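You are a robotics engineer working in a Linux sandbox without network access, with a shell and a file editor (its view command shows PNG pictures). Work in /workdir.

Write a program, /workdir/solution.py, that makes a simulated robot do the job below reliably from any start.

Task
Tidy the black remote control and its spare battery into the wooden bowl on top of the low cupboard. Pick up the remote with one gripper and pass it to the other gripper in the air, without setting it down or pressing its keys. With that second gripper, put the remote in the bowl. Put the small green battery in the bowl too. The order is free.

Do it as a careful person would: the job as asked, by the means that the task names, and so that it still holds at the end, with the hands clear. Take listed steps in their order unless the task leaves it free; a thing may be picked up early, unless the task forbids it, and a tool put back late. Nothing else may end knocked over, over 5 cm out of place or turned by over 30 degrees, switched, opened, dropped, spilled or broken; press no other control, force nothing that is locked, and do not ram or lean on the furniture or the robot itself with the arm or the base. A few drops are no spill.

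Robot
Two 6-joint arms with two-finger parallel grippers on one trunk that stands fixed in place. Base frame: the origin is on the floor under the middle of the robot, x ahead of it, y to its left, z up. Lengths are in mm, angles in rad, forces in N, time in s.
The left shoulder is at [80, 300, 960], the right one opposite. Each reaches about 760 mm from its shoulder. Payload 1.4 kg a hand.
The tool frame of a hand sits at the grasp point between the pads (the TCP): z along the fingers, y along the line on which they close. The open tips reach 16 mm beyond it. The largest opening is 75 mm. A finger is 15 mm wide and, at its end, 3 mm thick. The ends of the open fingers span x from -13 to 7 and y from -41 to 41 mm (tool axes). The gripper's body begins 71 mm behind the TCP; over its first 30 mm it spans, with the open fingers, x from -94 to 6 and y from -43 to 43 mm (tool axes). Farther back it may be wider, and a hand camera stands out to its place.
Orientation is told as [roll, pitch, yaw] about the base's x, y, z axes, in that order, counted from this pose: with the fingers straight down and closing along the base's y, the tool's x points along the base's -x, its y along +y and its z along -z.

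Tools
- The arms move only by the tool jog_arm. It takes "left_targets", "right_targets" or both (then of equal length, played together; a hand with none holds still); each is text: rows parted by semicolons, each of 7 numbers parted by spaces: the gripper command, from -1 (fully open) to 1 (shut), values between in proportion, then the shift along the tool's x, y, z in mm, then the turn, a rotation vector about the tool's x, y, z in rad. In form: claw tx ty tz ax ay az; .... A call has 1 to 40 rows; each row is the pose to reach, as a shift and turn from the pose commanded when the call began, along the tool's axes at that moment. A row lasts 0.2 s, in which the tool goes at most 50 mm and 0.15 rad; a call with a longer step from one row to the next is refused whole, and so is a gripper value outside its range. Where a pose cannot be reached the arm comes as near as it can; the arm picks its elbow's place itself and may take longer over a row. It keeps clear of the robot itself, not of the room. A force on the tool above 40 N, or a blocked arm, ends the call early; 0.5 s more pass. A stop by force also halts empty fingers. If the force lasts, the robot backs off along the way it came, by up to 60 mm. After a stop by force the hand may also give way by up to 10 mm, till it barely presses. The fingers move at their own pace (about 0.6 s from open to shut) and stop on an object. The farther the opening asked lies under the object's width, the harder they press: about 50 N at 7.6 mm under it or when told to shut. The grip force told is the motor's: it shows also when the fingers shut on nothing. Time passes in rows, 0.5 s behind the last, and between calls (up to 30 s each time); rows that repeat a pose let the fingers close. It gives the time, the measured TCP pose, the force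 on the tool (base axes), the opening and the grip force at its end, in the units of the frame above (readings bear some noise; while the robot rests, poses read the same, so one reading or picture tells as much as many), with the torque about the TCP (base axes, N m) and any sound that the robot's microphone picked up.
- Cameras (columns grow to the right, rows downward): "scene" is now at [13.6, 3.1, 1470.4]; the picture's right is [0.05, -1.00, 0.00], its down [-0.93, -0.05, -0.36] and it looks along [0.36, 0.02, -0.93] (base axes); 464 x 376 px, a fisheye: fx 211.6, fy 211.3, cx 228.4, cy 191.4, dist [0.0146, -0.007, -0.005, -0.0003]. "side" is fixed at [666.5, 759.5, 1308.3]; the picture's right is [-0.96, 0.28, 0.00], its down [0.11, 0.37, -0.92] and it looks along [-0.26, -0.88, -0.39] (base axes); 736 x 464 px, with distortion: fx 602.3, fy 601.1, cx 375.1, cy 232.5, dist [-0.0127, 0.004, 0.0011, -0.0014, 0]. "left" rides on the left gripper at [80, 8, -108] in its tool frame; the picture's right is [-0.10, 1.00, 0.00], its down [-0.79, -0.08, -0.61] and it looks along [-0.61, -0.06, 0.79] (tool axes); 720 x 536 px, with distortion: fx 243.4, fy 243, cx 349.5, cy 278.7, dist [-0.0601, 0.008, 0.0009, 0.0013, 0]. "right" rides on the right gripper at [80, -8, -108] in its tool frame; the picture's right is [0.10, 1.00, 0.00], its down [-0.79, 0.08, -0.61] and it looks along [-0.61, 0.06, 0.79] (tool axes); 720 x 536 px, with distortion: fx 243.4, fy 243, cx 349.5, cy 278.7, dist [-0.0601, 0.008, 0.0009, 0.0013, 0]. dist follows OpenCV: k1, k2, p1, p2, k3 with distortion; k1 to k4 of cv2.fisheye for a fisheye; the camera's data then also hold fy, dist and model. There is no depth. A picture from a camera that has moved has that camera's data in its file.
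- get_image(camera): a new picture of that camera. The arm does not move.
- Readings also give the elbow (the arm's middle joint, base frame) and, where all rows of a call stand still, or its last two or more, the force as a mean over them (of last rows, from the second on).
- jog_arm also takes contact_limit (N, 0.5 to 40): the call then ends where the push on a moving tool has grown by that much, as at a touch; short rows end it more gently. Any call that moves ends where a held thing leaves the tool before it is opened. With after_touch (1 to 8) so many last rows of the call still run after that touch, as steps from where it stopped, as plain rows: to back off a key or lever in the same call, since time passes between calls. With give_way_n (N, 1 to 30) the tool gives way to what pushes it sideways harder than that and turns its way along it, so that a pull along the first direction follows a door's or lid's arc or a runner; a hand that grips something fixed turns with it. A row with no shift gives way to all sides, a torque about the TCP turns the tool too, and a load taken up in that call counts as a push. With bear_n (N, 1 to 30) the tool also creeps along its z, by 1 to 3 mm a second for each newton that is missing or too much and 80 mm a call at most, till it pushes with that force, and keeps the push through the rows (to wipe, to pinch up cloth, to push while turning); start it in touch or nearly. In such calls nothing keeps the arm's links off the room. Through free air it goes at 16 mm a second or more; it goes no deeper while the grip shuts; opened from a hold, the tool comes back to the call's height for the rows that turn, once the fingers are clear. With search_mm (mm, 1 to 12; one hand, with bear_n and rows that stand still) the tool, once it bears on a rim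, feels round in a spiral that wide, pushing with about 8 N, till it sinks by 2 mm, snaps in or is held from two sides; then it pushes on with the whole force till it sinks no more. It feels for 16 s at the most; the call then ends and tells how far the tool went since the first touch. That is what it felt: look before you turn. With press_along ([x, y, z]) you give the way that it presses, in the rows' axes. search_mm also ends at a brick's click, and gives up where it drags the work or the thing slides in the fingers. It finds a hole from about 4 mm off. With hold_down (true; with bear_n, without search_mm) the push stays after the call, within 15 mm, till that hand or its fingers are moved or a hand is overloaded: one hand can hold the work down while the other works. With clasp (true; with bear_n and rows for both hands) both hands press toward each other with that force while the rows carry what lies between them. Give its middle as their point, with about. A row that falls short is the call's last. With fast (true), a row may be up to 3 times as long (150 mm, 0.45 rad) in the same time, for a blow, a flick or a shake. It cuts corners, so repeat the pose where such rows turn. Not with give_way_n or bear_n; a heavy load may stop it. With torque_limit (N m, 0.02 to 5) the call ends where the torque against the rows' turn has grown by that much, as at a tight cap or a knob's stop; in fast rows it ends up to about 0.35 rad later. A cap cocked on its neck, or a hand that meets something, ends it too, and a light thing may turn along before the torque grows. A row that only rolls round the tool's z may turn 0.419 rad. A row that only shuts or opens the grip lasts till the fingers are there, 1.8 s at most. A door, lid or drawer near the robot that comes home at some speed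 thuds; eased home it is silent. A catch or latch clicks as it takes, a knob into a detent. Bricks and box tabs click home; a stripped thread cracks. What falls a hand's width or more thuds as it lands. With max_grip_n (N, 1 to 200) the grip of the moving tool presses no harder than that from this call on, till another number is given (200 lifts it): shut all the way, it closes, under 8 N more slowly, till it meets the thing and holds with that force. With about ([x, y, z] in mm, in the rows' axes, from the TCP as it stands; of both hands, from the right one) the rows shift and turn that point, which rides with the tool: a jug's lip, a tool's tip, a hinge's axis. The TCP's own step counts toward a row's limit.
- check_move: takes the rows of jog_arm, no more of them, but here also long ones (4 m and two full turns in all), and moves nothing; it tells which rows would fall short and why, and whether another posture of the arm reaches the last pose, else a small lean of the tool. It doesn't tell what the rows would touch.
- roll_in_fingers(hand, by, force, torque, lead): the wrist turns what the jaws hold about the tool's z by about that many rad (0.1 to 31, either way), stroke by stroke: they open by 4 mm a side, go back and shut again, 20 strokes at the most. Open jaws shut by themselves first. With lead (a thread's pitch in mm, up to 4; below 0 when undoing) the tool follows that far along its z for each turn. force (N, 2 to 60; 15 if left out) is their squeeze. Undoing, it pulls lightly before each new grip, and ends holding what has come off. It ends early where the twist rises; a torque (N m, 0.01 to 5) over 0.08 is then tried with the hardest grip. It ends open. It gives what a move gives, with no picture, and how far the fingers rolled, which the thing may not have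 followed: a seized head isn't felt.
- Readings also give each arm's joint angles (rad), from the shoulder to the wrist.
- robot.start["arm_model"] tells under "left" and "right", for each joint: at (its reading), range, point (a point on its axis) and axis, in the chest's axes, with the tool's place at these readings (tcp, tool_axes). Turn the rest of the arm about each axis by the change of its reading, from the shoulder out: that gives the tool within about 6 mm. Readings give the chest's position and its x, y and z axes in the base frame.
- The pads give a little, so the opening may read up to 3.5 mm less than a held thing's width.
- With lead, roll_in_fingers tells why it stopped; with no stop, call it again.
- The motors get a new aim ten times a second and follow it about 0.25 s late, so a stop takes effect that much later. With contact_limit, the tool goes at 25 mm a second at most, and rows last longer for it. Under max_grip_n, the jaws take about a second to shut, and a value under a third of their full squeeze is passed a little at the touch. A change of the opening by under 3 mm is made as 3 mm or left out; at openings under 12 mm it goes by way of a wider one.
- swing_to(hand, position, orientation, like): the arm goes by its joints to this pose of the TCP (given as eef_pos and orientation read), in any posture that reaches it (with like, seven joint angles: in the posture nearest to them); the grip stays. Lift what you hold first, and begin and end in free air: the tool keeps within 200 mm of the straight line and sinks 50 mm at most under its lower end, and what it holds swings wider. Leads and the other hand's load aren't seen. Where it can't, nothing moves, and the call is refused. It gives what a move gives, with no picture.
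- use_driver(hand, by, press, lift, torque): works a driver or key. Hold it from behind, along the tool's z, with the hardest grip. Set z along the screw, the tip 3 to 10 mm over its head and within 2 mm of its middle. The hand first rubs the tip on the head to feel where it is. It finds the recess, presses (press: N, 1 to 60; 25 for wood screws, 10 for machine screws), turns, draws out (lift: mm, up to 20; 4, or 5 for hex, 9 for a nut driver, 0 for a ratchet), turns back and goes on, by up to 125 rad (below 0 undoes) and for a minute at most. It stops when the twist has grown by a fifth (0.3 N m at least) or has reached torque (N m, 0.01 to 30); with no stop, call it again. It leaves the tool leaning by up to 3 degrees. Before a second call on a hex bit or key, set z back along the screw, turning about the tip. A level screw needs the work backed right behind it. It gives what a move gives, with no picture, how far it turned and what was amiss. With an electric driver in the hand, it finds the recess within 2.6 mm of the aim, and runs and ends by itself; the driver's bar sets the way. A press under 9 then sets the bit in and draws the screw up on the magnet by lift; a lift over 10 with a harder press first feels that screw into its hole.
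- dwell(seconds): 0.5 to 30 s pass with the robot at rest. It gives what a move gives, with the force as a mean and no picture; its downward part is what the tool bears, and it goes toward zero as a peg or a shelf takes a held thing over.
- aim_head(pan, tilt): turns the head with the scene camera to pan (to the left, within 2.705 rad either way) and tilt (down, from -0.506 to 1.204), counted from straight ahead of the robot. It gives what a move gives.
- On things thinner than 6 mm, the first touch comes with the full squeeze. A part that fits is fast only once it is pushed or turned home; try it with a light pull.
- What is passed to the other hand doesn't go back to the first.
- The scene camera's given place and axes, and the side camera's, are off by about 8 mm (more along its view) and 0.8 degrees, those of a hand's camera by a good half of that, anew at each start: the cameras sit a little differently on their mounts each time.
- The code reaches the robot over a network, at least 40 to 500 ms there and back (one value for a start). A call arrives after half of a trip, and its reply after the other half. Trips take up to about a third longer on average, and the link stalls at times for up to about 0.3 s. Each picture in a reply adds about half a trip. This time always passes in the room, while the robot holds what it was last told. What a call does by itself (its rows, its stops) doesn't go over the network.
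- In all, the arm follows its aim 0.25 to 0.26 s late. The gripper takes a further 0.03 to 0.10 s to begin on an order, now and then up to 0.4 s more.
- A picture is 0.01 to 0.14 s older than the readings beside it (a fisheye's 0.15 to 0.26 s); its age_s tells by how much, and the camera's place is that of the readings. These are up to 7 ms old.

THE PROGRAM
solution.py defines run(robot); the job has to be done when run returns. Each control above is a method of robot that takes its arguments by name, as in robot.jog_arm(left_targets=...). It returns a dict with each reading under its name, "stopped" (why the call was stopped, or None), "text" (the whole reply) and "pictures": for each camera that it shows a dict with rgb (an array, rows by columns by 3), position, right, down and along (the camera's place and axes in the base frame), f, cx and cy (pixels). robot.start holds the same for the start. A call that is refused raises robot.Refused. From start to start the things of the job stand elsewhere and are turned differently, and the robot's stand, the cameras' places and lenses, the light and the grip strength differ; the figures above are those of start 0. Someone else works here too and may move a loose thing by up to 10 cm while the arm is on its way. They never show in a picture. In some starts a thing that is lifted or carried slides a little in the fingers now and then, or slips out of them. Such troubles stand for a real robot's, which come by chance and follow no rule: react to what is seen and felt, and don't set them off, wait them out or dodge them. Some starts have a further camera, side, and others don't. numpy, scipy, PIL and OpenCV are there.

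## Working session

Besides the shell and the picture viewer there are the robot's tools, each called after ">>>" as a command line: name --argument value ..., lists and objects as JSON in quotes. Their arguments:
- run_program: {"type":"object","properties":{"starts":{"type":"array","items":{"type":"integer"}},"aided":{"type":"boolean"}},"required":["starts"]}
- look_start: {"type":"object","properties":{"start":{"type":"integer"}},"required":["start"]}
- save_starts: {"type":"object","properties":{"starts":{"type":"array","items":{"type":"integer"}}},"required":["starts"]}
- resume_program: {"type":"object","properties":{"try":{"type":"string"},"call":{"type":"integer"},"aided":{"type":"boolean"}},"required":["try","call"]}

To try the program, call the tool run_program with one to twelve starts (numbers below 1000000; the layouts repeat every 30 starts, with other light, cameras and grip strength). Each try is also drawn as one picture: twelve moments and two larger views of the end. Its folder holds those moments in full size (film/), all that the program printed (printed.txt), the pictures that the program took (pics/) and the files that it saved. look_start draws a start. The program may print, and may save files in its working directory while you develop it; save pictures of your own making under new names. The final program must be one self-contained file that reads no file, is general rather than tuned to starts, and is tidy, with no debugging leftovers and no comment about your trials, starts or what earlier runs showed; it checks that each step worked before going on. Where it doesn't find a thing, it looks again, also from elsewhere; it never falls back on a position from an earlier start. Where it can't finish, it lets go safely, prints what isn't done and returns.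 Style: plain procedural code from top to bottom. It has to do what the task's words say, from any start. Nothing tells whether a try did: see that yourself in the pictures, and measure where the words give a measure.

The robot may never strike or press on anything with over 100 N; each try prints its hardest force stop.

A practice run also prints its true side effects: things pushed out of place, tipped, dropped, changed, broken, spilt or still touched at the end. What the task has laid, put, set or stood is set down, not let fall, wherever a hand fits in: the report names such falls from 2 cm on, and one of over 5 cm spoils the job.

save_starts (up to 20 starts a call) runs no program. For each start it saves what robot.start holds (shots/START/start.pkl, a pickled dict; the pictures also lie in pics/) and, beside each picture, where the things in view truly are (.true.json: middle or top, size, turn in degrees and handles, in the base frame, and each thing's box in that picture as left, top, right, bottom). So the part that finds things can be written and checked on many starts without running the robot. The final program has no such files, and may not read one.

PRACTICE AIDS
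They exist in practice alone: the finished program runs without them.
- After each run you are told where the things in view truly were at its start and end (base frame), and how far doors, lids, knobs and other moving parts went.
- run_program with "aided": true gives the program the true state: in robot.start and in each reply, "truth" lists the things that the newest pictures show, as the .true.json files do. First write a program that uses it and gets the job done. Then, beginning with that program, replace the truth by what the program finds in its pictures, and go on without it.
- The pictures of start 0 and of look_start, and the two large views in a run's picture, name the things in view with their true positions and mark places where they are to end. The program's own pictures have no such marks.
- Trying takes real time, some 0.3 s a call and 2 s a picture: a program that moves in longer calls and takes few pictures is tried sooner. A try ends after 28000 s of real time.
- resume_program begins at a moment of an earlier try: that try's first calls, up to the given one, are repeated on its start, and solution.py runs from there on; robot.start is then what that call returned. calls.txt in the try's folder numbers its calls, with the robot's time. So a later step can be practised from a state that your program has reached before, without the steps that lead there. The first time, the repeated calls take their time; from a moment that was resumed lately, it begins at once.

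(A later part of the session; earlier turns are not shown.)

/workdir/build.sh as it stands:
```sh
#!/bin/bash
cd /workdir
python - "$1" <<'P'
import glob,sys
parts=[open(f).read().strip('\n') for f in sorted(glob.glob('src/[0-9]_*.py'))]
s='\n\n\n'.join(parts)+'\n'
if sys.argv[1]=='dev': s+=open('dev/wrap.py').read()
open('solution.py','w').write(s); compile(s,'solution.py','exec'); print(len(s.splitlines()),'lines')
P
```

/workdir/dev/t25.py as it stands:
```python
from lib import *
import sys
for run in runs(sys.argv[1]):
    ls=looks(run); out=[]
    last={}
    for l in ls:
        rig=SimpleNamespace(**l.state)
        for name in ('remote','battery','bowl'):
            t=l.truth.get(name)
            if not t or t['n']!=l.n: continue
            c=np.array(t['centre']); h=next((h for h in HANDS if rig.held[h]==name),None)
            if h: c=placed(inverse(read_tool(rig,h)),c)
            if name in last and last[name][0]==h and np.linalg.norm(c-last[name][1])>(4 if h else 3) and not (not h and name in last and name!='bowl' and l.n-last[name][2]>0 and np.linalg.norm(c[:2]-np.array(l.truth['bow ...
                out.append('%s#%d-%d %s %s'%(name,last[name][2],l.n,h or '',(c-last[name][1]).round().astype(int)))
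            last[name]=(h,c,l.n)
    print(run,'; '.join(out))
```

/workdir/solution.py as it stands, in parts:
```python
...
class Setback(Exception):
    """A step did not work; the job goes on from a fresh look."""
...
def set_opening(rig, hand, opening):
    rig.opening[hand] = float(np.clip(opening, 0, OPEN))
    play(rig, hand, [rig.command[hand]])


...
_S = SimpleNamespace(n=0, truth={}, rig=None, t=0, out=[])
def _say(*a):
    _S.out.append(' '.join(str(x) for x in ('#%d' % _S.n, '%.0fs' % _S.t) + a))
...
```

>>> run_program --starts '[114,92,99,100,102,108,109,84]' --aided true

```text
start 114: the program ran to its end; ended at 142 s after 74 calls; force stops 0; side effects: none; picture: runs/018_start114/film.png
truly, at the start (base frame, mm): remote control middle [448.0, -249.0, 809.0], turned 110.0 degrees; wooden salad bowl middle [506.0, 179.0, 855.0], turned -18.0 degrees; rechargeable battery middle [522.0, -57.0, 807.0], turned 148.0 degrees; remote control power key middle [386.0, -272.0, 820.0], slid to -0.0 (shut 0.0, open 2.0); remote control channel key middle [418.0, -260.0, 820.0], slid to -0.0 (shut 0.0, open 2.0); remote control volume up key middle [450.0, -248.0, 820.0], slid to -0.0 (shut 0.0, open 2.0); remote control volume down key middle [482.0, -237.0, 820.0], slid to -0.0 (shut 0.0, open 2.0); left games cupboard drawer middle [493.0, 325.0, 671.0], slid to 0.0 (shut 0.0, open 300.0); right games cupboard drawer middle [493.0, -125.0, 671.0], slid to 0.0 (shut 0.0, open 300.0); slate coaster middle [581.0, 398.0, 809.0], turned -93.0 degrees; slate coaster middle [580.0, 401.0, 803.0], turned -90.0 degrees; film disc middle [633.0, 511.0, 801.0], turned -180.0 degrees
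truly, at the end (base frame, mm): remote control middle [503.0, 180.0, 882.0], turned -113.0 degrees; wooden salad bowl middle [506.0, 179.0, 855.0], turned -18.0 degrees; rechargeable battery middle [499.0, 192.0, 815.0], turned -168.0 degrees; remote control volume down key middle [472.0, 194.0, 897.0], slid to -0.0 (shut 0.0, open 2.0); remote control volume up key middle [503.0, 181.0, 894.0], slid to -0.0 (shut 0.0, open 2.0); slate coaster middle [581.0, 398.0, 809.0], turned -93.0 degrees; slate coaster middle [580.0, 401.0, 803.0], turned -90.0 degrees; remote control channel key middle [534.0, 167.0, 890.0], slid to -0.0 (shut 0.0, open 2.0); remote control power key middle [565.0, 154.0, 887.0], slid to -0.0 (shut 0.0, open 2.0); left games cupboard drawer middle [493.0, 325.0, 671.0], slid to 0.0 (shut 0.0, open 300.0); film disc middle [633.0, 511.0, 801.0], turned -180.0 degrees
truly, parts that move: remote control power key slides from 0 (shut) to 2 (open) mm: -0 at the start, -0 to -0 on the way, -0 at the end; remote control channel key slides from 0 (shut) to 2 (open) mm: -0 at the start, -0 to -0 on the way, -0 at the end; remote control volume up key slides from 0 (shut) to 2 (open) mm: -0 at the start, -0 to -0 on the way, -0 at the end; remote control volume down key slides from 0 (shut) to 2 (open) mm: -0 at the start, -0 to -0 on the way, -0 at the end; left games cupboard drawer slides from 0 (shut) to 300 (open) mm: 0 at the start, 0 to 0 on the way, 0 at the end; right games cupboard drawer slides from 0 (shut) to 300 (open) mm: 0 at the start, 0 to 0 on the way, 0 at the end; lounge blind slat 29 turns from -75 (shut) to 75 (open) degrees: -22 at the start, -22 to -22 on the way, -22 at the end; lounge blind slat 28 turns from -75 (shut) to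 75 (open) degrees: -22 at the start, -22 to -22 on the way, -22 at the end
The remote is in the bowl.
The battery is in the bowl.

start 92: the program ran to its end; ended at 182 s after 97 calls; force stops 0; side effects: none; picture: runs/018_start92/film.png
truly, at the start (base frame, mm): remote control middle [439.0, -270.0, 809.0], turned 14.0 degrees; wooden salad bowl middle [541.0, 81.0, 855.0], turned 81.0 degrees; rechargeable battery middle [547.0, -159.0, 807.0], turned 138.0 degrees; remote control volume down key middle [447.0, -305.0, 820.0], slid to -0.0 (shut 0.0, open 2.0); remote control volume up key middle [439.0, -272.0, 820.0], slid to -0.0 (shut 0.0, open 2.0); remote control channel key middle [432.0, -239.0, 820.0], slid to -0.0 (shut 0.0, open 2.0); remote control power key middle [424.0, -206.0, 820.0], slid to -0.0 (shut 0.0, open 2.0); slate coaster middle [583.0, 279.0, 809.0], turned -93.0 degrees; slate coaster middle [582.0, 282.0, 803.0], turned -90.0 degrees; left games cupboard drawer middle [443.0, 275.0, 671.0], slid to 0.0 (shut 0.0, open 300.0); right games cupboard drawer middle [443.0, -175.0, 671.0], slid to 0.0 (shut 0.0, open 300.0); film disc middle [635.0, 391.0, 801.0], turned -180.0 degrees
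truly, at the end (base frame, mm): remote control middle [538.0, 86.0, 882.0], turned -112.0 degrees; wooden salad bowl middle [541.0, 82.0, 855.0], turned 82.0 degrees; rechargeable battery middle [533.0, 68.0, 815.0], turned -26.0 degrees; slate coaster middle [583.0, 279.0, 809.0], turned -93.0 degrees; slate coaster middle [582.0, 282.0, 803.0], turned -90.0 degrees; left games cupboard drawer middle [443.0, 275.0, 671.0], slid to 0.0 (shut 0.0, open 300.0); remote control volume down key middle [507.0, 99.0, 898.0], slid to -0.0 (shut 0.0, open 2.0); film disc middle [635.0, 391.0, 801.0], turned -180.0 degrees; remote control volume up key middle [538.0, 86.0, 894.0], slid to -0.0 (shut 0.0, open 2.0); right games cupboard drawer middle [443.0, -175.0, 671.0], slid to 0.0 (shut 0.0, open 300.0); remote control channel key middle [569.0, 73.0, 889.0], slid to -0.0 (shut 0.0, open 2.0)
truly, parts that move: remote control volume down key slides from 0 (shut) to 2 (open) mm: -0 at the start, -0 to -0 on the way, -0 at the end; remote control volume up key slides from 0 (shut) to 2 (open) mm: -0 at the start, -0 to -0 on the way, -0 at the end; remote control channel key slides from 0 (shut) to 2 (open) mm: -0 at the start, -0 to -0 on the way, -0 at the end; remote control power key slides from 0 (shut) to 2 (open) mm: -0 at the start, -0 to -0 on the way, -0 at the end; left games cupboard drawer slides from 0 (shut) to 300 (open) mm: 0 at the start, 0 to 0 on the way, 0 at the end; right games cupboard drawer slides from 0 (shut) to 300 (open) mm: 0 at the start, 0 to 0 on the way, 0 at the end; lounge blind slat 29 turns from -75 (shut) to 75 (open) degrees: -22 at the start, -22 to -22 on the way, -22 at the end; lounge blind slat 28 turns from -75 (shut) to 75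 (open) degrees: -22 at the start, -22 to -22 on the way, -22 at the end
The remote is in the bowl.
The battery is in the bowl.

start 99: the program ran to its end; ended at 151 s after 96 calls; force stops 0; side effects: none; picture: runs/018_start99/film.png
truly, at the start (base frame, mm): remote control middle [456.0, -235.0, 809.0], turned -6.0 degrees; wooden salad bowl middle [624.0, 179.0, 855.0], turned -71.0 degrees; rechargeable battery middle [643.0, -87.0, 807.0], turned 157.0 degrees; remote control volume down key middle [452.0, -271.0, 820.0], slid to -0.0 (shut 0.0, open 2.0); remote control volume up key middle [456.0, -237.0, 820.0], slid to -0.0 (shut 0.0, open 2.0); remote control channel key middle [459.0, -203.0, 820.0], slid to -0.0 (shut 0.0, open 2.0); remote control power key middle [463.0, -169.0, 820.0], slid to -0.0 (shut 0.0, open 2.0); left games cupboard drawer middle [543.0, 375.0, 671.0], slid to 0.0 (shut 0.0, open 300.0); slate coaster middle [683.0, 414.0, 809.0], turned -93.0 degrees; right games cupboard drawer middle [543.0, -75.0, 671.0], slid to 0.0 (shut 0.0, open 300.0)
truly, at the end (base frame, mm): remote control middle [620.0, 176.0, 883.0], turned 85.0 degrees; wooden salad bowl middle [624.0, 179.0, 855.0], turned -70.0 degrees; rechargeable battery middle [622.0, 162.0, 815.0], turned -20.0 degrees; remote control power key middle [556.0, 183.0, 901.0], slid to -0.0 (shut 0.0, open 2.0); remote control channel key middle [590.0, 180.0, 897.0], slid to -0.0 (shut 0.0, open 2.0); left games cupboard drawer middle [543.0, 375.0, 671.0], slid to 0.0 (shut 0.0, open 300.0); remote control volume up key middle [623.0, 177.0, 894.0], slid to -0.0 (shut 0.0, open 2.0); slate coaster middle [683.0, 414.0, 809.0],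 turned -93.0 degrees; slate coaster middle [682.0, 417.0, 803.0], turned -90.0 degrees; remote control volume down key middle [657.0, 174.0, 890.0], slid to -0.0 (shut 0.0, open 2.0)
truly, parts that move: remote control volume down key slides from 0 (shut) to 2 (open) mm: -0 at the start, -0 to -0 on the way, -0 at the end; remote control volume up key slides from 0 (shut) to 2 (open) mm: -0 at the start, -0 to -0 on the way, -0 at the end; remote control channel key slides from 0 (shut) to 2 (open) mm: -0 at the start, -0 to -0 on the way, -0 at the end; remote control power key slides from 0 (shut) to 2 (open) mm: -0 at the start, -0 to -0 on the way, -0 at the end; left games cupboard drawer slides from 0 (shut) to 300 (open) mm: 0 at the start, 0 to 0 on the way, 0 at the end; right games cupboard drawer slides from 0 (shut) to 300 (open) mm: 0 at the start, 0 to 0 on the way, 0 at the end; lounge blind slat 29 turns from -75 (shut) to 75 (open) degrees: -22 at the start, -22 to -22 on the way, -22 at the end; lounge blind slat 28 turns from -75 (shut) to 75 (open) degrees: -22 at the start, -22 to -22 on the way, -22 at the end
The remote is in the bowl.
The battery is in the bowl.

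start 100: the program ran to its end; ended at 192 s after 111 calls; force stops 0; side effects: none; picture: runs/018_start100/film.png
truly, at the start (base frame, mm): remote control middle [658.0, -201.0, 809.0], turned 2.0 degrees; wooden salad bowl middle [588.0, 142.0, 855.0], turned 29.0 degrees; rechargeable battery middle [667.0, -55.0, 807.0], turned 8.0 degrees; left games cupboard drawer middle [543.0, 375.0, 671.0], slid to 0.0 (shut 0.0, open 300.0); remote control volume down key middle [659.0, -237.0, 820.0], slid to -0.0 (shut 0.0, open 2.0); remote control volume up key middle [658.0, -203.0, 820.0], slid to -0.0 (shut 0.0, open 2.0); remote control channel key middle [657.0, -169.0, 820.0], slid to -0.0 (shut 0.0, open 2.0); slate coaster middle [683.0, 376.0, 809.0], turned -93.0 degrees; slate coaster middle [682.0, 379.0, 803.0], turned -90.0 degrees; remote control power key middle [656.0, -135.0, 820.0], slid to -0.0 (shut 0.0, open 2.0); right games cupboard drawer middle [543.0, -75.0, 671.0], slid to 0.0 (shut 0.0, open 300.0); film disc middle [735.0, 488.0, 801.0], turned -180.0 degrees
truly, at the end (base frame, mm): remote control middle [584.0, 147.0, 882.0], turned 75.0 degrees; wooden salad bowl middle [587.0, 142.0, 855.0], turned 27.0 degrees; rechargeable battery middle [604.0, 176.0, 825.0], turned 170.0 degrees; remote control power key middle [522.0, 161.0, 903.0], slid to -0.0 (shut 0.0, open 2.0); remote control channel key middle [554.0, 153.0, 898.0], slid to -0.0 (shut 0.0, open 2.0); remote control volume up key middle [587.0, 145.0, 892.0], slid to -0.0 (shut 0.0, open 2.0); left games cupboard drawer middle [543.0, 375.0, 671.0], slid to 0.0 (shut 0.0, open 300.0); slate coaster middle [683.0, 376.0, 809.0], turned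 -93.0 degrees; slate coaster middle [682.0, 379.0, 803.0], turned -90.0 degrees; remote control volume down key middle [619.0, 137.0, 887.0], slid to -0.0 (shut 0.0, open 2.0)
truly, parts that move: left games cupboard drawer slides from 0 (shut) to 300 (open) mm: 0 at the start, 0 to 0 on the way, 0 at the end; remote control volume down key slides from 0 (shut) to 2 (open) mm: -0 at the start, -0 to -0 on the way, -0 at the end; remote control volume up key slides from 0 (shut) to 2 (open) mm: -0 at the start, -0 to -0 on the way, -0 at the end; remote control channel key slides from 0 (shut) to 2 (open) mm: -0 at the start, -0 to -0 on the way, -0 at the end; remote control power key slides from 0 (shut) to 2 (open) mm: -0 at the start, -0 to -0 on the way, -0 at the end; right games cupboard drawer slides from 0 (shut) to 300 (open) mm: 0 at the start, 0 to 0 on the way, 0 at the end; lounge blind slat 29 turns from -75 (shut) to 75 (open) degrees: -22 at the start, -22 to -22 on the way, -22 at the end; lounge blind slat 28 turns from -75 (shut) to 75 (open) degrees: -22 at the start, -22 to -22 on the way, -22 at the end
The remote is in the bowl.
The battery is in the bowl.

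start 102: the program ran to its end; ended at 114 s after 70 calls; force stops 0; side effects: none; picture: runs/018_start102/film.png
truly, at the start (base frame, mm): remote control middle [567.0, -178.0, 809.0], turned 151.0 degrees; wooden salad bowl middle [505.0, 187.0, 855.0], turned 180.0 degrees; rechargeable battery middle [415.0, 40.0, 807.0], turned 139.0 degrees; remote control power key middle [535.0, -236.0, 820.0], slid to -0.0 (shut 0.0, open 2.0); remote control channel key middle [552.0, -206.0, 820.0], slid to -0.0 (shut 0.0, open 2.0); remote control volume up key middle [568.0, -176.0, 820.0], slid to -0.0 (shut 0.0, open 2.0); remote control volume down key middle [584.0, -146.0, 820.0], slid to -0.0 (shut 0.0, open 2.0); left games cupboard drawer middle [493.0, 325.0, 671.0], slid to 0.0 (shut 0.0, open 300.0); right games cupboard drawer middle [493.0, -125.0, 671.0], slid to 0.0 (shut 0.0, open 300.0); slate coaster middle [633.0, 322.0, 809.0], turned -93.0 degrees; slate coaster middle [632.0, 325.0, 803.0], turned -90.0 degrees; film disc middle [685.0, 435.0, 801.0], turned -180.0 degrees
truly, at the end (base frame, mm): remote control middle [503.0, 185.0, 882.0], turned -41.0 degrees; wooden salad bowl middle [505.0, 187.0, 855.0], turned -180.0 degrees; rechargeable battery middle [505.0, 192.0, 815.0], turned -167.0 degrees; remote control channel key middle [525.0, 209.0, 889.0], slid to -0.0 (shut 0.0, open 2.0); remote control volume up key middle [502.0, 184.0, 893.0], slid to -0.0 (shut 0.0, open 2.0); remote control power key middle [547.0, 235.0, 886.0], slid to -0.0 (shut 0.0, open 2.0); remote control volume down key middle [480.0, 158.0, 897.0], slid to -0.0 (shut 0.0, open 2.0); left games cupboard drawer middle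 [493.0, 325.0, 671.0], slid to 0.0 (shut 0.0, open 300.0); slate coaster middle [633.0, 322.0, 809.0], turned -93.0 degrees; film disc middle [685.0, 435.0, 801.0], turned -180.0 degrees
truly, parts that move: remote control power key slides from 0 (shut) to 2 (open) mm: -0 at the start, -0 to -0 on the way, -0 at the end; remote control channel key slides from 0 (shut) to 2 (open) mm: -0 at the start, -0 to -0 on the way, -0 at the end; remote control volume up key slides from 0 (shut) to 2 (open) mm: -0 at the start, -0 to -0 on the way, -0 at the end; remote control volume down key slides from 0 (shut) to 2 (open) mm: -0 at the start, -0 to -0 on the way, -0 at the end; left games cupboard drawer slides from 0 (shut) to 300 (open) mm: 0 at the start, 0 to 0 on the way, 0 at the end; right games cupboard drawer slides from 0 (shut) to 300 (open) mm: 0 at the start, 0 to 0 on the way, 0 at the end; lounge blind slat 29 turns from -75 (shut) to 75 (open) degrees: -22 at the start, -22 to -22 on the way, -22 at the end; lounge blind slat 28 turns from -75 (shut) to 75 (open) degrees: -22 at the start, -22 to -22 on the way, -22 at the end
The remote is in the bowl.
The battery is in the bowl.

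start 108: the program ran to its end; ended at 140 s after 74 calls; force stops 0; side effects: none; picture: runs/018_start108/film.png
truly, at the start (base frame, mm): remote control middle [495.0, -276.0, 809.0], turned 27.0 degrees; wooden salad bowl middle [551.0, 134.0, 855.0], turned 83.0 degrees; rechargeable battery middle [428.0, -45.0, 807.0], turned -118.0 degrees; remote control channel key middle [480.0, -248.0, 820.0], slid to -0.0 (shut 0.0, open 2.0); remote control volume up key middle [496.0, -278.0, 820.0], slid to -0.0 (shut 0.0, open 2.0); remote control volume down key middle [512.0, -308.0, 820.0], slid to -0.0 (shut 0.0, open 2.0); left games cupboard drawer middle [493.0, 325.0, 671.0], slid to 0.0 (shut 0.0, open 300.0); slate coaster middle [633.0, 333.0, 809.0], turned -93.0 degrees; slate coaster middle [632.0, 336.0, 803.0], turned -90.0 degrees; right games cupboard drawer middle [493.0, -125.0, 671.0], slid to 0.0 (shut 0.0, open 300.0); film disc middle [685.0, 445.0, 801.0], turned -180.0 degrees
truly, at the end (base frame, mm): remote control middle [612.0, 98.0, 883.0], turned -110.0 degrees; wooden salad bowl middle [607.0, 96.0, 855.0], turned 84.0 degrees; rechargeable battery middle [587.0, 108.0, 815.0], turned 178.0 degrees; left games cupboard drawer middle [493.0, 325.0, 671.0], slid to 0.0 (shut 0.0, open 300.0); slate coaster middle [633.0, 333.0, 809.0], turned -93.0 degrees; slate coaster middle [632.0, 336.0, 803.0], turned -90.0 degrees; remote control volume down key middle [577.0, 110.0, 889.0], slid to -0.0 (shut 0.0, open 2.0); film disc middle [685.0, 445.0, 801.0], turned -180.0 degrees; remote control volume up key middle [608.0, 97.0, 894.0], slid to -0.0 (shut 0.0, open 2.0)
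truly, parts that move: remote control channel key slides from 0 (shut) to 2 (open) mm: -0 at the start, -0 to -0 on the way, -0 at the end; remote control volume up key slides from 0 (shut) to 2 (open) mm: -0 at the start, -0 to -0 on the way, -0 at the end; remote control volume down key slides from 0 (shut) to 2 (open) mm: -0 at the start, -0 to -0 on the way, -0 at the end; left games cupboard drawer slides from 0 (shut) to 300 (open) mm: 0 at the start, 0 to 0 on the way, 0 at the end; right games cupboard drawer slides from 0 (shut) to 300 (open) mm: 0 at the start, 0 to 0 on the way, 0 at the end; remote control power key slides from 0 (shut) to 2 (open) mm: -0 at the start, -0 to -0 on the way, -0 at the end; lounge blind slat 29 turns from -75 (shut) to 75 (open) degrees: -22 at the start, -22 to -22 on the way, -22 at the end; lounge blind slat 28 turns from -75 (shut) to 75 (open) degrees: -22 at the start, -22 to -22 on the way, -22 at the end
The remote is in the bowl.
The battery is in the bowl.

start 109: the program ran to its end; ended at 133 s after 70 calls; force stops 0; side effects: none; picture: runs/018_start109/film.png
truly, at the start (base frame, mm): remote control middle [462.0, -203.0, 809.0], turned -29.0 degrees; wooden salad bowl middle [465.0, 142.0, 855.0], turned -44.0 degrees; rechargeable battery middle [563.0, -68.0, 807.0], turned 100.0 degrees; remote control volume down key middle [445.0, -235.0, 820.0], slid to -0.0 (shut 0.0, open 2.0); remote control volume up key middle [461.0, -205.0, 820.0], slid to -0.0 (shut 0.0, open 2.0); remote control channel key middle [477.0, -175.0, 820.0], slid to -0.0 (shut 0.0, open 2.0); remote control power key middle [493.0, -145.0, 820.0], slid to -0.0 (shut 0.0, open 2.0); left games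 cupboard drawer middle [493.0, 325.0, 671.0], slid to 0.0 (shut 0.0, open 300.0); right games cupboard drawer middle [493.0, -125.0, 671.0], slid to 0.0 (shut 0.0, open 300.0); slate coaster middle [579.0, 398.0, 809.0], turned -93.0 degrees; slate coaster middle [578.0, 401.0, 803.0], turned -90.0 degrees; film disc middle [631.0, 511.0, 801.0], turned -180.0 degrees
truly, at the end (base frame, mm): remote control middle [461.0, 148.0, 883.0], turned 62.0 degrees; wooden salad bowl middle [465.0, 142.0, 855.0], turned -44.0 degrees; rechargeable battery middle [462.0, 137.0, 815.0], turned 167.0 degrees; remote control power key middle [406.0, 176.0, 908.0], slid to -0.0 (shut 0.0, open 2.0); remote control channel key middle [435.0, 161.0, 901.0], slid to -0.0 (shut 0.0, open 2.0); remote control volume up key middle [465.0, 146.0, 894.0], slid to -0.0 (shut 0.0, open 2.0); slate coaster middle [579.0, 398.0, 809.0], turned -93.0 degrees; slate coaster middle [578.0, 401.0, 803.0], turned -90.0 degrees; remote control volume down key middle [494.0, 130.0, 886.0], slid to -0.0 (shut 0.0, open 2.0); left games cupboard drawer middle [493.0, 325.0, 671.0], slid to 0.0 (shut 0.0, open 300.0); film disc middle [631.0, 511.0, 801.0], turned -180.0 degrees
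truly, parts that move: remote control volume down key slides from 0 (shut) to 2 (open) mm: -0 at the start, -0 to -0 on the way, -0 at the end; remote control volume up key slides from 0 (shut) to 2 (open) mm: -0 at the start, -0 to -0 on the way, -0 at the end; remote control channel key slides from 0 (shut) to 2 (open) mm: -0 at the start, -0 to -0 on the way, -0 at the end; remote control power key slides from 0 (shut) to 2 (open) mm: -0 at the start, -0 to -0 on the way, -0 at the end; left games cupboard drawer slides from 0 (shut) to 300 (open) mm: 0 at the start, 0 to 0 on the way, 0 at the end; right games cupboard drawer slides from 0 (shut) to 300 (open) mm: 0 at the start, 0 to 0 on the way, 0 at the end
The remote is in the bowl.
The battery is in the bowl.

start 84: the program ran to its end; ended at 142 s after 76 calls; force stops 0; side effects: none; picture: runs/018_start84/film.png
truly, at the start (base frame, mm): remote control middle [448.0, -249.0, 809.0], turned 110.0 degrees; wooden salad bowl middle [506.0, 179.0, 855.0], turned -18.0 degrees; rechargeable battery middle [522.0, -57.0, 807.0], turned 148.0 degrees; remote control power key middle [386.0, -272.0, 820.0], slid to -0.0 (shut 0.0, open 2.0); remote control channel key middle [418.0, -260.0, 820.0], slid to -0.0 (shut 0.0, open 2.0); remote control volume up key middle [450.0, -248.0, 820.0], slid to -0.0 (shut 0.0, open 2.0); remote control volume down key middle [482.0, -237.0, 820.0], slid to -0.0 (shut 0.0, open 2.0); left games cupboard drawer middle [493.0, 325.0, 671.0], slid to 0.0 (shut 0.0, open 300.0); right games cupboard drawer middle [493.0, -125.0, 671.0], slid to 0.0 (shut 0.0, open 300.0); slate coaster middle [581.0, 398.0, 809.0], turned -93.0 degrees; slate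 coaster middle [580.0, 401.0, 803.0], turned -90.0 degrees; film disc middle [633.0, 511.0, 801.0], turned -180.0 degrees
truly, at the end (base frame, mm): remote control middle [502.0, 180.0, 882.0], turned -41.0 degrees; wooden salad bowl middle [506.0, 179.0, 855.0], turned -18.0 degrees; rechargeable battery middle [497.0, 177.0, 815.0], turned -15.0 degrees; remote control channel key middle [525.0, 204.0, 892.0], slid to -0.0 (shut 0.0, open 2.0); remote control power key middle [547.0, 229.0, 890.0], slid to -0.0 (shut 0.0, open 2.0); remote control volume up key middle [503.0, 178.0, 893.0], slid to -0.0 (shut 0.0, open 2.0); remote control volume down key middle [481.0, 152.0, 895.0], slid to -0.0 (shut 0.0, open 2.0); slate coaster middle [581.0, 398.0, 809.0], turned -93.0 degrees; slate coaster middle [580.0, 401.0, 803.0], turned -90.0 degrees; left games cupboard drawer middle [493.0, 325.0, 671.0], slid to 0.0 (shut 0.0, open 300.0); film disc middle [633.0, 511.0, 801.0], turned -180.0 degrees
truly, parts that move: remote control power key slides from 0 (shut) to 2 (open) mm: -0 at the start, -0 to -0 on the way, -0 at the end; remote control channel key slides from 0 (shut) to 2 (open) mm: -0 at the start, -0 to -0 on the way, -0 at the end; remote control volume up key slides from 0 (shut) to 2 (open) mm: -0 at the start, -0 to -0 on the way, -0 at the end; remote control volume down key slides from 0 (shut) to 2 (open) mm: -0 at the start, -0 to -0 on the way, -0 at the end; left games cupboard drawer slides from 0 (shut) to 300 (open) mm: 0 at the start, 0 to 0 on the way, 0 at the end; right games cupboard drawer slides from 0 (shut) to 300 (open) mm: 0 at the start, 0 to 0 on the way, 0 at the end; lounge blind slat 28 turns from -75 (shut) to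 75 (open) degrees: -22 at the start, -22 to -22 on the way, -22 at the end; lounge blind slat 29 turns from -75 (shut) to 75 (open) degrees: -22 at the start, -22 to -22 on the way, -22 at the end
The remote is in the bowl.
The battery is in the bowl.
```

```bash
cd /workdir; for s in 92 99 100; do echo == $s; grep -E "^#[0-9]+ [0-9]+s [A-Z]" runs/018_start$s/trace.txt | cut -c1-110 | tr '\n' ';'; echo; done; for r in runs/018*; do grep -B2 -E "open (left|right) 0 gap" $r/trace.txt | grep -v "^--" | grep -E "move|open" | awk -v r=$(basename $r) '{printf "%s ", $0; if ($3=="open") print "  " r}' | sed -E 's/#[0-9]+ [0-9]+s +//g; s/ +/ /g' | grep -E "move.*move" | sed -E 's/move (left|right) \(([0-9-]+) ([0-9-]+) ([0-9]+) [^)]*\)/\1 z\4/g; s/[0-9.]+deg//g; s/gap [0-9.]+ (left|right)//' | cut -c1-200; done; cd dev; python t25.py '018*' | cut -c1-200
```

```text
== 92
#0 0s RECOVER;#9 13s FETCH right battery;#12 19s PICK right battery;#27 43s SET_DOWN right;#29 50s LET_GO right;#35 58s FETCH left battery;#38 65s PICK left battery;#53 88s LAY_IN_BOWL left battery;#56 99s LET_GO left;#60 104s WITHDRAW;#61 108s FETCH right remote;#64 112s PICK right remote;#76 130s PASS_REMOTE;#88 164s LAY_IN_BOWL left remote;#92 174s LET_GO left;#96 178s WITHDRAW;#97 182s PRINT The remote is in the bowl.;#97 182s PRINT The battery is in the bowl.;
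== 99
#0 0s RECOVER;#9 11s FETCH right battery;#12 18s PICK right battery;#27 36s SET_DOWN right;#29 43s LET_GO right;#35 52s FETCH left battery;#38 58s PICK left battery;#53 77s LAY_IN_BOWL left battery;#56 86s LET_GO left;#60 92s WITHDRAW;#61 96s FETCH right remote;#64 99s PICK right remote;#76 114s PASS_REMOTE;#87 135s LAY_IN_BOWL left remote;#91 143s LET_GO left;#95 147s WITHDRAW;#96 151s PRINT The remote is in the bowl.;#96 151s PRINT The battery is in the bowl.;
== 100
#0 0s RECOVER;#9 12s FETCH right battery;#12 19s PICK right battery;#27 42s SET_DOWN right;#29 50s LET_GO right;#35 60s FETCH left battery;#38 66s PICK left battery;#53 87s LAY_IN_BOWL left battery;#56 97s LET_GO left;#60 102s WITHDRAW;#61 108s FETCH right remote;#64 112s DRAW_NEARER right remote;#76 132s FETCH right remote;#79 137s PICK right remote;#91 153s PASS_REMOTE;#102 175s LAY_IN_BOWL left remote;#106 184s LET_GO left;#110 189s WITHDRAW;#111 192s PRINT The remote is in the bowl.;#111 192s PRINT The battery is in the bowl.;
right z827 err [ 0.5 -0.3 5. ]  F [7.1 2.2 3.3]  z826 err [ 0.5 -0.8 10.5]  F [8.9 3.1 5.2] gap 27.0 open right 0 gap 12.5 force 50.4 z 824 018_start100
left z815 err [-0.9 1.2 2.3]  F [-9.7 7. 1.3]  z815 err [-2. 0.4 7.8]  F [-4.6 3.9 7.4] gap 40.0 open left 0 gap 12.8 force 51.0 z 814 018_start100
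right z817 err [ 2. -0.1 5.1]  F [ 5. -1. 4.5]  z816 err [1.3 0.1 9.6]  F [-5. -0.8 5.8] gap 74.8 open right 0 gap 47.5 force 51.3 z 816 018_start100
left z820 err [-0.2 -0.3 5.9]  F [ 2.9 -3.6 5.2]  z819 err [-0.4 -0.4 11.1]  F [-1.6 -0.8 8.3] gap 39.9 open left 0 gap 12.9 force 51.9 z 819 018_start102
right z818 err [ 0.8 -0.4 4.4]  F [-0.4 -1.1 4.2]  z817 err [ 0.7 -0.2 9.4]  F [-1. -1.5 7.9] gap 74.9 open right 0 gap 47.5 force 51.6 z 817 018_start102
left z822 err [-1.3 -0.3 0.8]  F [ 1.2 -1. 5.6]  z822 err [-1.3 -0.5 6.7]  F [ 2.9 -1.9 6.8] gap 36.8 open left 0 gap 12.8 force 50.4 z 821 018_start108
right z817 err [-0.8 -0.4 4.3]  F [1.3 3.6 5. ]  z816 err [-1. -0.2 9.3]  F [-1. 2.5 9.4] gap 74.8 open right 0 gap 47.6 force 51.1 z 816 018_start108
left z822 err [ 0.4 -0.5 4.5]  F [-5. 4.1 2.1]  z821 err [ 0.4 -0.8 10. ]  F [-9.3 8. 5. ] gap 34.1 open left 0 gap 12.8 force 53.4 z 819 018_start109
right z816 err [-2.3 -0.3 5.1]  F [-4.6 -1.1 8.8]  z815 err [-2.3 -0.4 10.7]  F [-6.2 -1.8 13.8] gap 74.6 open right 0 gap 47.5 force 52.8 z 815 018_start109
left z822 err [ 0.1 -1.5 8.1]  F [ 3. -4.7 5.7]  z821 err [-0.4 -1.6 13.6]  F [-3.3 2.1 8.1] gap 38.1 open left 0 gap 12.7 force 57.0 z 817 018_start114
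right z829 err [-2.5 0.1 -0.3]  F [-7.4 -0.6 6.1]  z828 err [-2.3 0. 4.6]  F [-9.6 -0.6 16.3] gap 74.7 open right 0 gap 47.4 force 56.4 z 830 018_start114
left z824 err [ 1.2 -0.7 8.5]  F [ 3.4 -4.3 3.6]  z823 err [ 0.8 -0.8 13.9]  F [ 1.3 -3.5 7.3] gap 37.8 open left 0 gap 12.7 force 56.9 z 819 018_start84
right z830 err [-0.4 -0.1 1.7]  F [-3.7 -0.3 8.9]  z828 err [-0.2 -0.3 6.4]  F [-11.2 -2. 20.5] gap 74.7 open right 0 gap 47.4 force 57.2 z 830 018_start84
right z820 err [-0.9 -0.4 2.7]  F [ 3.5 -0.9 2.9]  z819 err [-0.5 -1.9 7.7]  F [4.9 1.9 6.9] gap 39.9 open right 0 gap 12.9 force 50.7 z 819 018_start92
left z814 err [-0.9 0.7 5.8]  F [-6.3 5.8 4.3]  z813 err [-1. 1.1 11.5]  F [ 1.9 -2.2 9.5] gap 36.9 open left 0 gap 12.5 force 50.6 z 812 018_start92
right z820 err [1.5 1.1 4.6]  F [2.3 1.3 5.7]  z819 err [1.7 0.7 9.7]  F [ 3.3 3.6 11.1] gap 74.9 open right 0 gap 47.5 force 51.2 z 819 018_start92
right z822 err [0.2 0.6 3.3]  F [ 8.3 -0.3 4.1]  z821 err [-0.2 0.1 8.7]  F [-2.7 -1.6 4.6] gap 36.9 open right 0 gap 12.5 force 55.0 z 820 018_start99
left z819 err [ 1.3 -2.1 4.7]  F [-9.1 4.9 1.4]  z818 err [ 1.2 -2.4 10.6]  F [ 4.8 -2.8 7.1] gap 36.9 open left 0 gap 12.5 force 55.3 z 817 018_start99
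right z819 err [-0.3 0.2 5.4]  F [ 2.7 -2.2 5.3]  z818 err [-0.6 0.2 10.5]  F [ 0.3 -2.3 10.2] gap 74.9 open right 0 gap 47.5 force 54.5 z 818 018_start99
018_start100 battery#21-35  [-191   15    0]; remote#67-76  [-54  -2   0]
018_start102 
018_start108 bowl#12-15  [ 56 -39   0]; battery#29-32 left [  5 -17   0]
018_start109 
018_start114 
018_start84 
018_start92 battery#21-35  [-118   58    0]
018_start99 battery#21-35  [-152   87    0]
```

```bash
cd /workdir; cat > dev/fault.py <<'E'

# ======================= development: injected faults, chosen by where the remote lies
_FAULT = {567: 'blind_things', 462: 'blind_all', 495: 'drop_taker', 448: 'no_bowl', 439: 'drop_bowl'}
def _fault():
    if not hasattr(_S, 'fault'):
        x = _S.truth['remote']['centre'][0]
        _S.fault = next((v for k, v in _FAULT.items() if abs(k - x) < 1.5), None); _say('FAULT', _S.fault); _S.once = True
    return _S.fault
_locate0 = locate
def locate(view, name, before=None, by_hand=False):
    if not by_hand and (_fault() == 'blind_all' or _fault() == 'blind_things' and name != 'bowl'): return None
    return _locate0(view, name, before, by_hand)
_lay0 = lay_in_bowl
def lay_in_bowl(rig, hand, name):
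    if name == 'remote' and _fault() == 'no_bowl': raise Setback('injected')
    if name == 'remote' and _fault() == 'drop_taker' and _S.once:
        _S.once = False; set_opening(rig, hand, 60); set_opening(rig, hand, 0)
    return _lay0(rig, hand, name)
_gauge0 = gauge_remote
def gauge_remote(rig, hand):
    r = _gauge0(rig, hand)
    if _fault() == 'drop_bowl' and _S.once:
        _S.once = False; set_opening(rig, hand, 60); set_opening(rig, hand, 0)
    return r
E
./build.sh dev; cat dev/fault.py >> solution.py
```

```text
1275 lines
```

>>> run_program --starts '[102,109,108,114,92]' --aided true

```text
start 102: the program ran to its end; ended at 115 s after 82 calls; force stops 0; side effects: none; picture: runs/019_start102/film.png
truly, at the start (base frame, mm): remote control middle [567.0, -178.0, 809.0], turned 151.0 degrees; wooden salad bowl middle [505.0, 187.0, 855.0], turned 180.0 degrees; rechargeable battery middle [415.0, 40.0, 807.0], turned 139.0 degrees; remote control power key middle [535.0, -236.0, 820.0], slid to -0.0 (shut 0.0, open 2.0); remote control channel key middle [552.0, -206.0, 820.0], slid to -0.0 (shut 0.0, open 2.0); remote control volume up key middle [568.0, -176.0, 820.0], slid to -0.0 (shut 0.0, open 2.0); remote control volume down key middle [584.0, -146.0, 820.0], slid to -0.0 (shut 0.0, open 2.0); left games cupboard drawer middle [493.0, 325.0, 671.0], slid to 0.0 (shut 0.0, open 300.0); right games cupboard drawer middle [493.0, -125.0, 671.0], slid to 0.0 (shut 0.0, open 300.0); slate coaster middle [633.0, 322.0, 809.0], turned -93.0 degrees; slate coaster middle [632.0, 325.0, 803.0], turned -90.0 degrees; film disc middle [685.0, 435.0, 801.0], turned -180.0 degrees
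truly, at the end (base frame, mm): remote control middle [503.0, 189.0, 882.0], turned -105.0 degrees; wooden salad bowl middle [505.0, 187.0, 855.0], turned -180.0 degrees; rechargeable battery middle [504.0, 192.0, 815.0], turned -168.0 degrees; remote control volume down key middle [469.0, 197.0, 897.0], slid to -0.0 (shut 0.0, open 2.0); remote control volume up key middle [501.0, 188.0, 894.0], slid to -0.0 (shut 0.0, open 2.0); remote control channel key middle [534.0, 180.0, 891.0], slid to -0.0 (shut 0.0, open 2.0); remote control power key middle [567.0, 171.0, 888.0], slid to -0.0 (shut 0.0, open 2.0); left games cupboard drawer middle [493.0, 325.0, 671.0], slid to 0.0 (shut 0.0, open 300.0); slate coaster middle [633.0, 322.0, 809.0], turned -93.0 degrees; slate coaster middle [632.0, 325.0, 803.0], turned -90.0 degrees; film disc middle [685.0, 435.0, 801.0], turned -180.0 degrees
truly, parts that move: remote control power key slides from 0 (shut) to 2 (open) mm: -0 at the start, -0 to -0 on the way, -0 at the end; remote control channel key slides from 0 (shut) to 2 (open) mm: -0 at the start, -0 to -0 on the way, -0 at the end; remote control volume up key slides from 0 (shut) to 2 (open) mm: -0 at the start, -0 to -0 on the way, -0 at the end; remote control volume down key slides from 0 (shut) to 2 (open) mm: -0 at the start, -0 to -0 on the way, -0 at the end; left games cupboard drawer slides from 0 (shut) to 300 (open) mm: 0 at the start, 0 to 0 on the way, 0 at the end; right games cupboard drawer slides from 0 (shut) to 300 (open) mm: 0 at the start, 0 to 0 on the way, 0 at the end; lounge blind slat 29 turns from -75 (shut) to 75 (open) degrees: -22 at the start, -22 to -22 on the way, -22 at the end; lounge blind slat 28 turns from -75 (shut) to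 75 (open) degrees: -22 at the start, -22 to -22 on the way, -22 at the end
The remote is in the bowl.
The battery is in the bowl.

start 109: the program ran to its end; ended at 198 s after 105 calls; force stops 0; side effects: none; picture: runs/019_start109/film.png
truly, at the start (base frame, mm): remote control middle [462.0, -203.0, 809.0], turned -29.0 degrees; wooden salad bowl middle [465.0, 142.0, 855.0], turned -44.0 degrees; rechargeable battery middle [563.0, -68.0, 807.0], turned 100.0 degrees; remote control volume down key middle [445.0, -235.0, 820.0], slid to -0.0 (shut 0.0, open 2.0); remote control volume up key middle [461.0, -205.0, 820.0], slid to -0.0 (shut 0.0, open 2.0); remote control channel key middle [477.0, -175.0, 820.0], slid to -0.0 (shut 0.0, open 2.0); remote control power key middle [493.0, -145.0, 820.0], slid to -0.0 (shut 0.0, open 2.0); left games cupboard drawer middle [493.0, 325.0, 671.0], slid to 0.0 (shut 0.0, open 300.0); right games cupboard drawer middle [493.0, -125.0, 671.0], slid to 0.0 (shut 0.0, open 300.0); slate coaster middle [579.0, 398.0, 809.0], turned -93.0 degrees; slate coaster middle [578.0, 401.0, 803.0], turned -90.0 degrees; film disc middle [631.0, 511.0, 801.0], turned -180.0 degrees
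truly, at the end (base frame, mm): remote control middle [508.0, 76.0, 882.0], turned 22.0 degrees; wooden salad bowl middle [507.0, 72.0, 855.0], turned -45.0 degrees; rechargeable battery middle [479.0, 100.0, 826.0], turned 69.0 degrees; slate coaster middle [579.0, 398.0, 809.0], turned -93.0 degrees; slate coaster middle [578.0, 401.0, 803.0], turned -90.0 degrees; remote control power key middle [484.0, 136.0, 900.0], slid to -0.0 (shut 0.0, open 2.0); remote control channel key middle [496.0, 104.0, 897.0], slid to -0.0 (shut 0.0, open 2.0); left games cupboard drawer middle [493.0, 325.0, 671.0], slid to 0.0 (shut 0.0, open 300.0); film disc middle [631.0, 511.0, 801.0], turned -180.0 degrees; remote control volume up key middle [509.0, 73.0, 894.0], slid to -0.0 (shut 0.0, open 2.0); remote control volume down key middle [521.0, 41.0, 890.0], slid to -0.0 (shut 0.0, open 2.0)
truly, parts that move: remote control volume down key slides from 0 (shut) to 2 (open) mm: -0 at the start, -0 to -0 on the way, -0 at the end; remote control volume up key slides from 0 (shut) to 2 (open) mm: -0 at the start, -0 to -0 on the way, -0 at the end; remote control channel key slides from 0 (shut) to 2 (open) mm: -0 at the start, -0 to -0 on the way, -0 at the end; remote control power key slides from 0 (shut) to 2 (open) mm: -0 at the start, -0 to -0 on the way, -0 at the end; left games cupboard drawer slides from 0 (shut) to 300 (open) mm: 0 at the start, 0 to 0 on the way, 0 at the end; right games cupboard drawer slides from 0 (shut) to 300 (open) mm: 0 at the start, 0 to 0 on the way, 0 at the end; lounge blind slat 28 turns from -75 (shut) to 75 (open) degrees: -22 at the start, -22 to -22 on the way, -22 at the end; lounge blind slat 27 turns from -75 (shut) to 75 (open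) degrees: -22 at the start, -22 to -22 on the way, -22 at the end
The remote is in the bowl.
The battery is in the bowl.

start 108: the program ran to its end; ended at 163 s after 99 calls; force stops 0; side effects: none; picture: runs/019_start108/film.png
truly, at the start (base frame, mm): remote control middle [495.0, -276.0, 809.0], turned 27.0 degrees; wooden salad bowl middle [551.0, 134.0, 855.0], turned 83.0 degrees; rechargeable battery middle [428.0, -45.0, 807.0], turned -118.0 degrees; remote control channel key middle [480.0, -248.0, 820.0], slid to -0.0 (shut 0.0, open 2.0); remote control volume up key middle [496.0, -278.0, 820.0], slid to -0.0 (shut 0.0, open 2.0); remote control volume down key middle [512.0, -308.0, 820.0], slid to -0.0 (shut 0.0, open 2.0); left games cupboard drawer middle [493.0, 325.0, 671.0], slid to 0.0 (shut 0.0, open 300.0); slate coaster middle [633.0, 333.0, 809.0], turned -93.0 degrees; slate coaster middle [632.0, 336.0, 803.0], turned -90.0 degrees; right games cupboard drawer middle [493.0, -125.0, 671.0], slid to 0.0 (shut 0.0, open 300.0); film disc middle [685.0, 445.0, 801.0], turned -180.0 degrees
truly, at the end (base frame, mm): remote control middle [550.0, 138.0, 882.0], turned -155.0 degrees; wooden salad bowl middle [551.0, 134.0, 855.0], turned 83.0 degrees; rechargeable battery middle [544.0, 150.0, 815.0], turned -150.0 degrees; remote control volume down key middle [536.0, 169.0, 898.0], slid to -0.0 (shut 0.0, open 2.0); remote control volume up key middle [550.0, 138.0, 893.0], slid to -0.0 (shut 0.0, open 2.0); left games cupboard drawer middle [493.0, 325.0, 671.0], slid to 0.0 (shut 0.0, open 300.0); slate coaster middle [633.0, 333.0, 809.0], turned -93.0 degrees; remote control channel key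 middle [564.0, 108.0, 889.0], slid to -0.0 (shut 0.0, open 2.0); film disc middle [685.0, 445.0, 801.0], turned -180.0 degrees; remote control power key middle [579.0, 77.0, 885.0], slid to -0.0 (shut 0.0, open 2.0)
truly, parts that move: remote control channel key slides from 0 (shut) to 2 (open) mm: -0 at the start, -0 to -0 on the way, -0 at the end; remote control volume up key slides from 0 (shut) to 2 (open) mm: -0 at the start, -0 to -0 on the way, -0 at the end; remote control volume down key slides from 0 (shut) to 2 (open) mm: -0 at the start, -0 to -0 on the way, -0 at the end; left games cupboard drawer slides from 0 (shut) to 300 (open) mm: 0 at the start, 0 to 0 on the way, 0 at the end; right games cupboard drawer slides from 0 (shut) to 300 (open) mm: 0 at the start, 0 to 0 on the way, 0 at the end; remote control power key slides from 0 (shut) to 2 (open) mm: -0 at the start, -0 to -0 on the way, -0 at the end; lounge blind slat 29 turns from -75 (shut) to 75 (open) degrees: -22 at the start, -22 to -22 on the way, -22 at the end; lounge blind slat 28 turns from -75 (shut) to 75 (open) degrees: -22 at the start, -22 to -22 on the way, -22 at the end
Setback: the left hand has lost the remote
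The remote is in the bowl.
The battery is in the bowl.

start 114: the program ran to its end; ended at 205 s after 120 calls; force stops 0; side effects: none; picture: runs/019_start114/film.png
truly, at the start (base frame, mm): remote control middle [448.0, -249.0, 809.0], turned 110.0 degrees; wooden salad bowl middle [506.0, 179.0, 855.0], turned -18.0 degrees; rechargeable battery middle [522.0, -57.0, 807.0], turned 148.0 degrees; remote control power key middle [386.0, -272.0, 820.0], slid to -0.0 (shut 0.0, open 2.0); remote control channel key middle [418.0, -260.0, 820.0], slid to -0.0 (shut 0.0, open 2.0); remote control volume up key middle [450.0, -248.0, 820.0], slid to -0.0 (shut 0.0, open 2.0); remote control volume down key middle [482.0, -237.0, 820.0], slid to -0.0 (shut 0.0, open 2.0); left games cupboard drawer middle [493.0, 325.0, 671.0], slid to 0.0 (shut 0.0, open 300.0); right games cupboard drawer middle [493.0, -125.0, 671.0], slid to 0.0 (shut 0.0, open 300.0); slate coaster middle [581.0, 398.0, 809.0], turned -93.0 degrees; slate coaster middle [580.0, 401.0, 803.0], turned -90.0 degrees; film disc middle [633.0, 511.0, 801.0], turned -180.0 degrees
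truly, at the end (base frame, mm): remote control middle [484.0, -39.0, 809.0], turned -89.0 degrees; wooden salad bowl middle [506.0, 179.0, 855.0], turned -18.0 degrees; rechargeable battery middle [504.0, 187.0, 815.0], turned 166.0 degrees; slate coaster middle [581.0, 398.0, 809.0], turned -93.0 degrees; left games cupboard drawer middle [493.0, 325.0, 671.0], slid to 0.0 (shut 0.0, open 300.0); film disc middle [633.0, 511.0, 801.0], turned -180.0 degrees; remote control volume down key middle [448.0, -39.0, 820.0], slid to -0.0 (shut 0.0, open 2.0); remote control volume up key middle [482.0, -39.0, 820.0], slid to -0.0 (shut 0.0, open 2.0)
truly, parts that move: remote control power key slides from 0 (shut) to 2 (open) mm: -0 at the start, -0 to -0 on the way, -0 at the end; remote control channel key slides from 0 (shut) to 2 (open) mm: -0 at the start, -0 to -0 on the way, -0 at the end; remote control volume up key slides from 0 (shut) to 2 (open) mm: -0 at the start, -0 to -0 on the way, -0 at the end; remote control volume down key slides from 0 (shut) to 2 (open) mm: -0 at the start, -0 to -0 on the way, -0 at the end; left games cupboard drawer slides from 0 (shut) to 300 (open) mm: 0 at the start, 0 to 0 on the way, 0 at the end; right games cupboard drawer slides from 0 (shut) to 300 (open) mm: 0 at the start, 0 to 0 on the way, 0 at the end; lounge blind slat 29 turns from -75 (shut) to 75 (open) degrees: -22 at the start, -22 to -22 on the way, -22 at the end; lounge blind slat 28 turns from -75 (shut) to 75 (open) degrees: -22 at the start, -22 to -22 on the way, -22 at the end
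Setback: injected
Setback: injected
Setback: injected
Setback: injected
Setback: injected
Setback: injected
Setback: injected
Setback: injected
Setback: injected
Setback: injected
Not done: the remote is not in the bowl.
The battery is in the bowl.

start 92: the program ran to its end; ended at 320 s after 196 calls; force stops 0; side effects: remote was dropped, not set down; remote control was let fall 7 cm into its place; picture: runs/019_start92/film.png
truly, at the start (base frame, mm): remote control middle [439.0, -270.0, 809.0], turned 14.0 degrees; wooden salad bowl middle [541.0, 81.0, 855.0], turned 81.0 degrees; rechargeable battery middle [547.0, -159.0, 807.0], turned 138.0 degrees; remote control volume down key middle [447.0, -305.0, 820.0], slid to -0.0 (shut 0.0, open 2.0); remote control volume up key middle [439.0, -272.0, 820.0], slid to -0.0 (shut 0.0, open 2.0); remote control channel key middle [432.0, -239.0, 820.0], slid to -0.0 (shut 0.0, open 2.0); remote control power key middle [424.0, -206.0, 820.0], slid to -0.0 (shut 0.0, open 2.0); slate coaster middle [583.0, 279.0, 809.0], turned -93.0 degrees; slate coaster middle [582.0, 282.0, 803.0], turned -90.0 degrees; left games cupboard drawer middle [443.0, 275.0, 671.0], slid to 0.0 (shut 0.0, open 300.0); right games cupboard drawer middle [443.0, -175.0, 671.0], slid to 0.0 (shut 0.0, open 300.0); film disc middle [635.0, 391.0, 801.0], turned -180.0 degrees
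truly, at the end (base frame, mm): remote control middle [543.0, 80.0, 882.0], turned -103.0 degrees; wooden salad bowl middle [541.0, 81.0, 855.0], turned 81.0 degrees; rechargeable battery middle [544.0, 100.0, 815.0], turned 172.0 degrees; slate coaster middle [583.0, 279.0, 809.0], turned -93.0 degrees; slate coaster middle [582.0, 282.0, 803.0], turned -90.0 degrees; left games cupboard drawer middle [443.0, 275.0, 671.0], slid to 0.0 (shut 0.0, open 300.0); film disc middle [635.0, 391.0, 801.0], turned -180.0 degrees; remote control volume down key middle [507.0, 88.0, 889.0], slid to -0.0 (shut 0.0, open 2.0); remote control volume up key middle [540.0, 80.0, 893.0], slid to -0.0 (shut 0.0, open 2.0); right games cupboard drawer middle [443.0, -175.0, 671.0], slid to 0.0 (shut 0.0, open 300.0); remote control channel key middle [573.0, 72.0, 897.0], slid to -0.0 (shut 0.0, open 2.0)
truly, parts that move: remote control volume down key slides from 0 (shut) to 2 (open) mm: -0 at the start, -0 to -0 on the way, -0 at the end; remote control volume up key slides from 0 (shut) to 2 (open) mm: -0 at the start, -0 to -0 on the way, -0 at the end; remote control channel key slides from 0 (shut) to 2 (open) mm: -0 at the start, -0 to -0 on the way, -0 at the end; remote control power key slides from 0 (shut) to 2 (open) mm: -0 at the start, -0 to -0 on the way, -0 at the end; left games cupboard drawer slides from 0 (shut) to 300 (open) mm: 0 at the start, 0 to 0 on the way, 0 at the end; right games cupboard drawer slides from 0 (shut) to 300 (open) mm: 0 at the start, 0 to 0 on the way, 0 at the end; lounge blind slat 29 turns from -75 (shut) to 75 (open) degrees: -22 at the start, -22 to -22 on the way, -22 at the end; lounge blind slat 28 turns from -75 (shut) to 75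 (open) degrees: -22 at the start, -22 to -22 on the way, -22 at the end
Setback: stopped in row 5 (right hand): the held thing left the tool; the commanded pose is now the measured one
Setback: the left hand has lost the remote
Setback: the remote is not where it was
Setback: the remote is not where it was
Setback: the remote is not where it was
Setback: the remote is not where it was
Setback: the remote is not where it was
Setback: the remote is not where it was
Setback: the remote is not where it was
Setback: the remote is not where it was
Not done: the remote is not in the bowl.
The battery is in the bowl.
```

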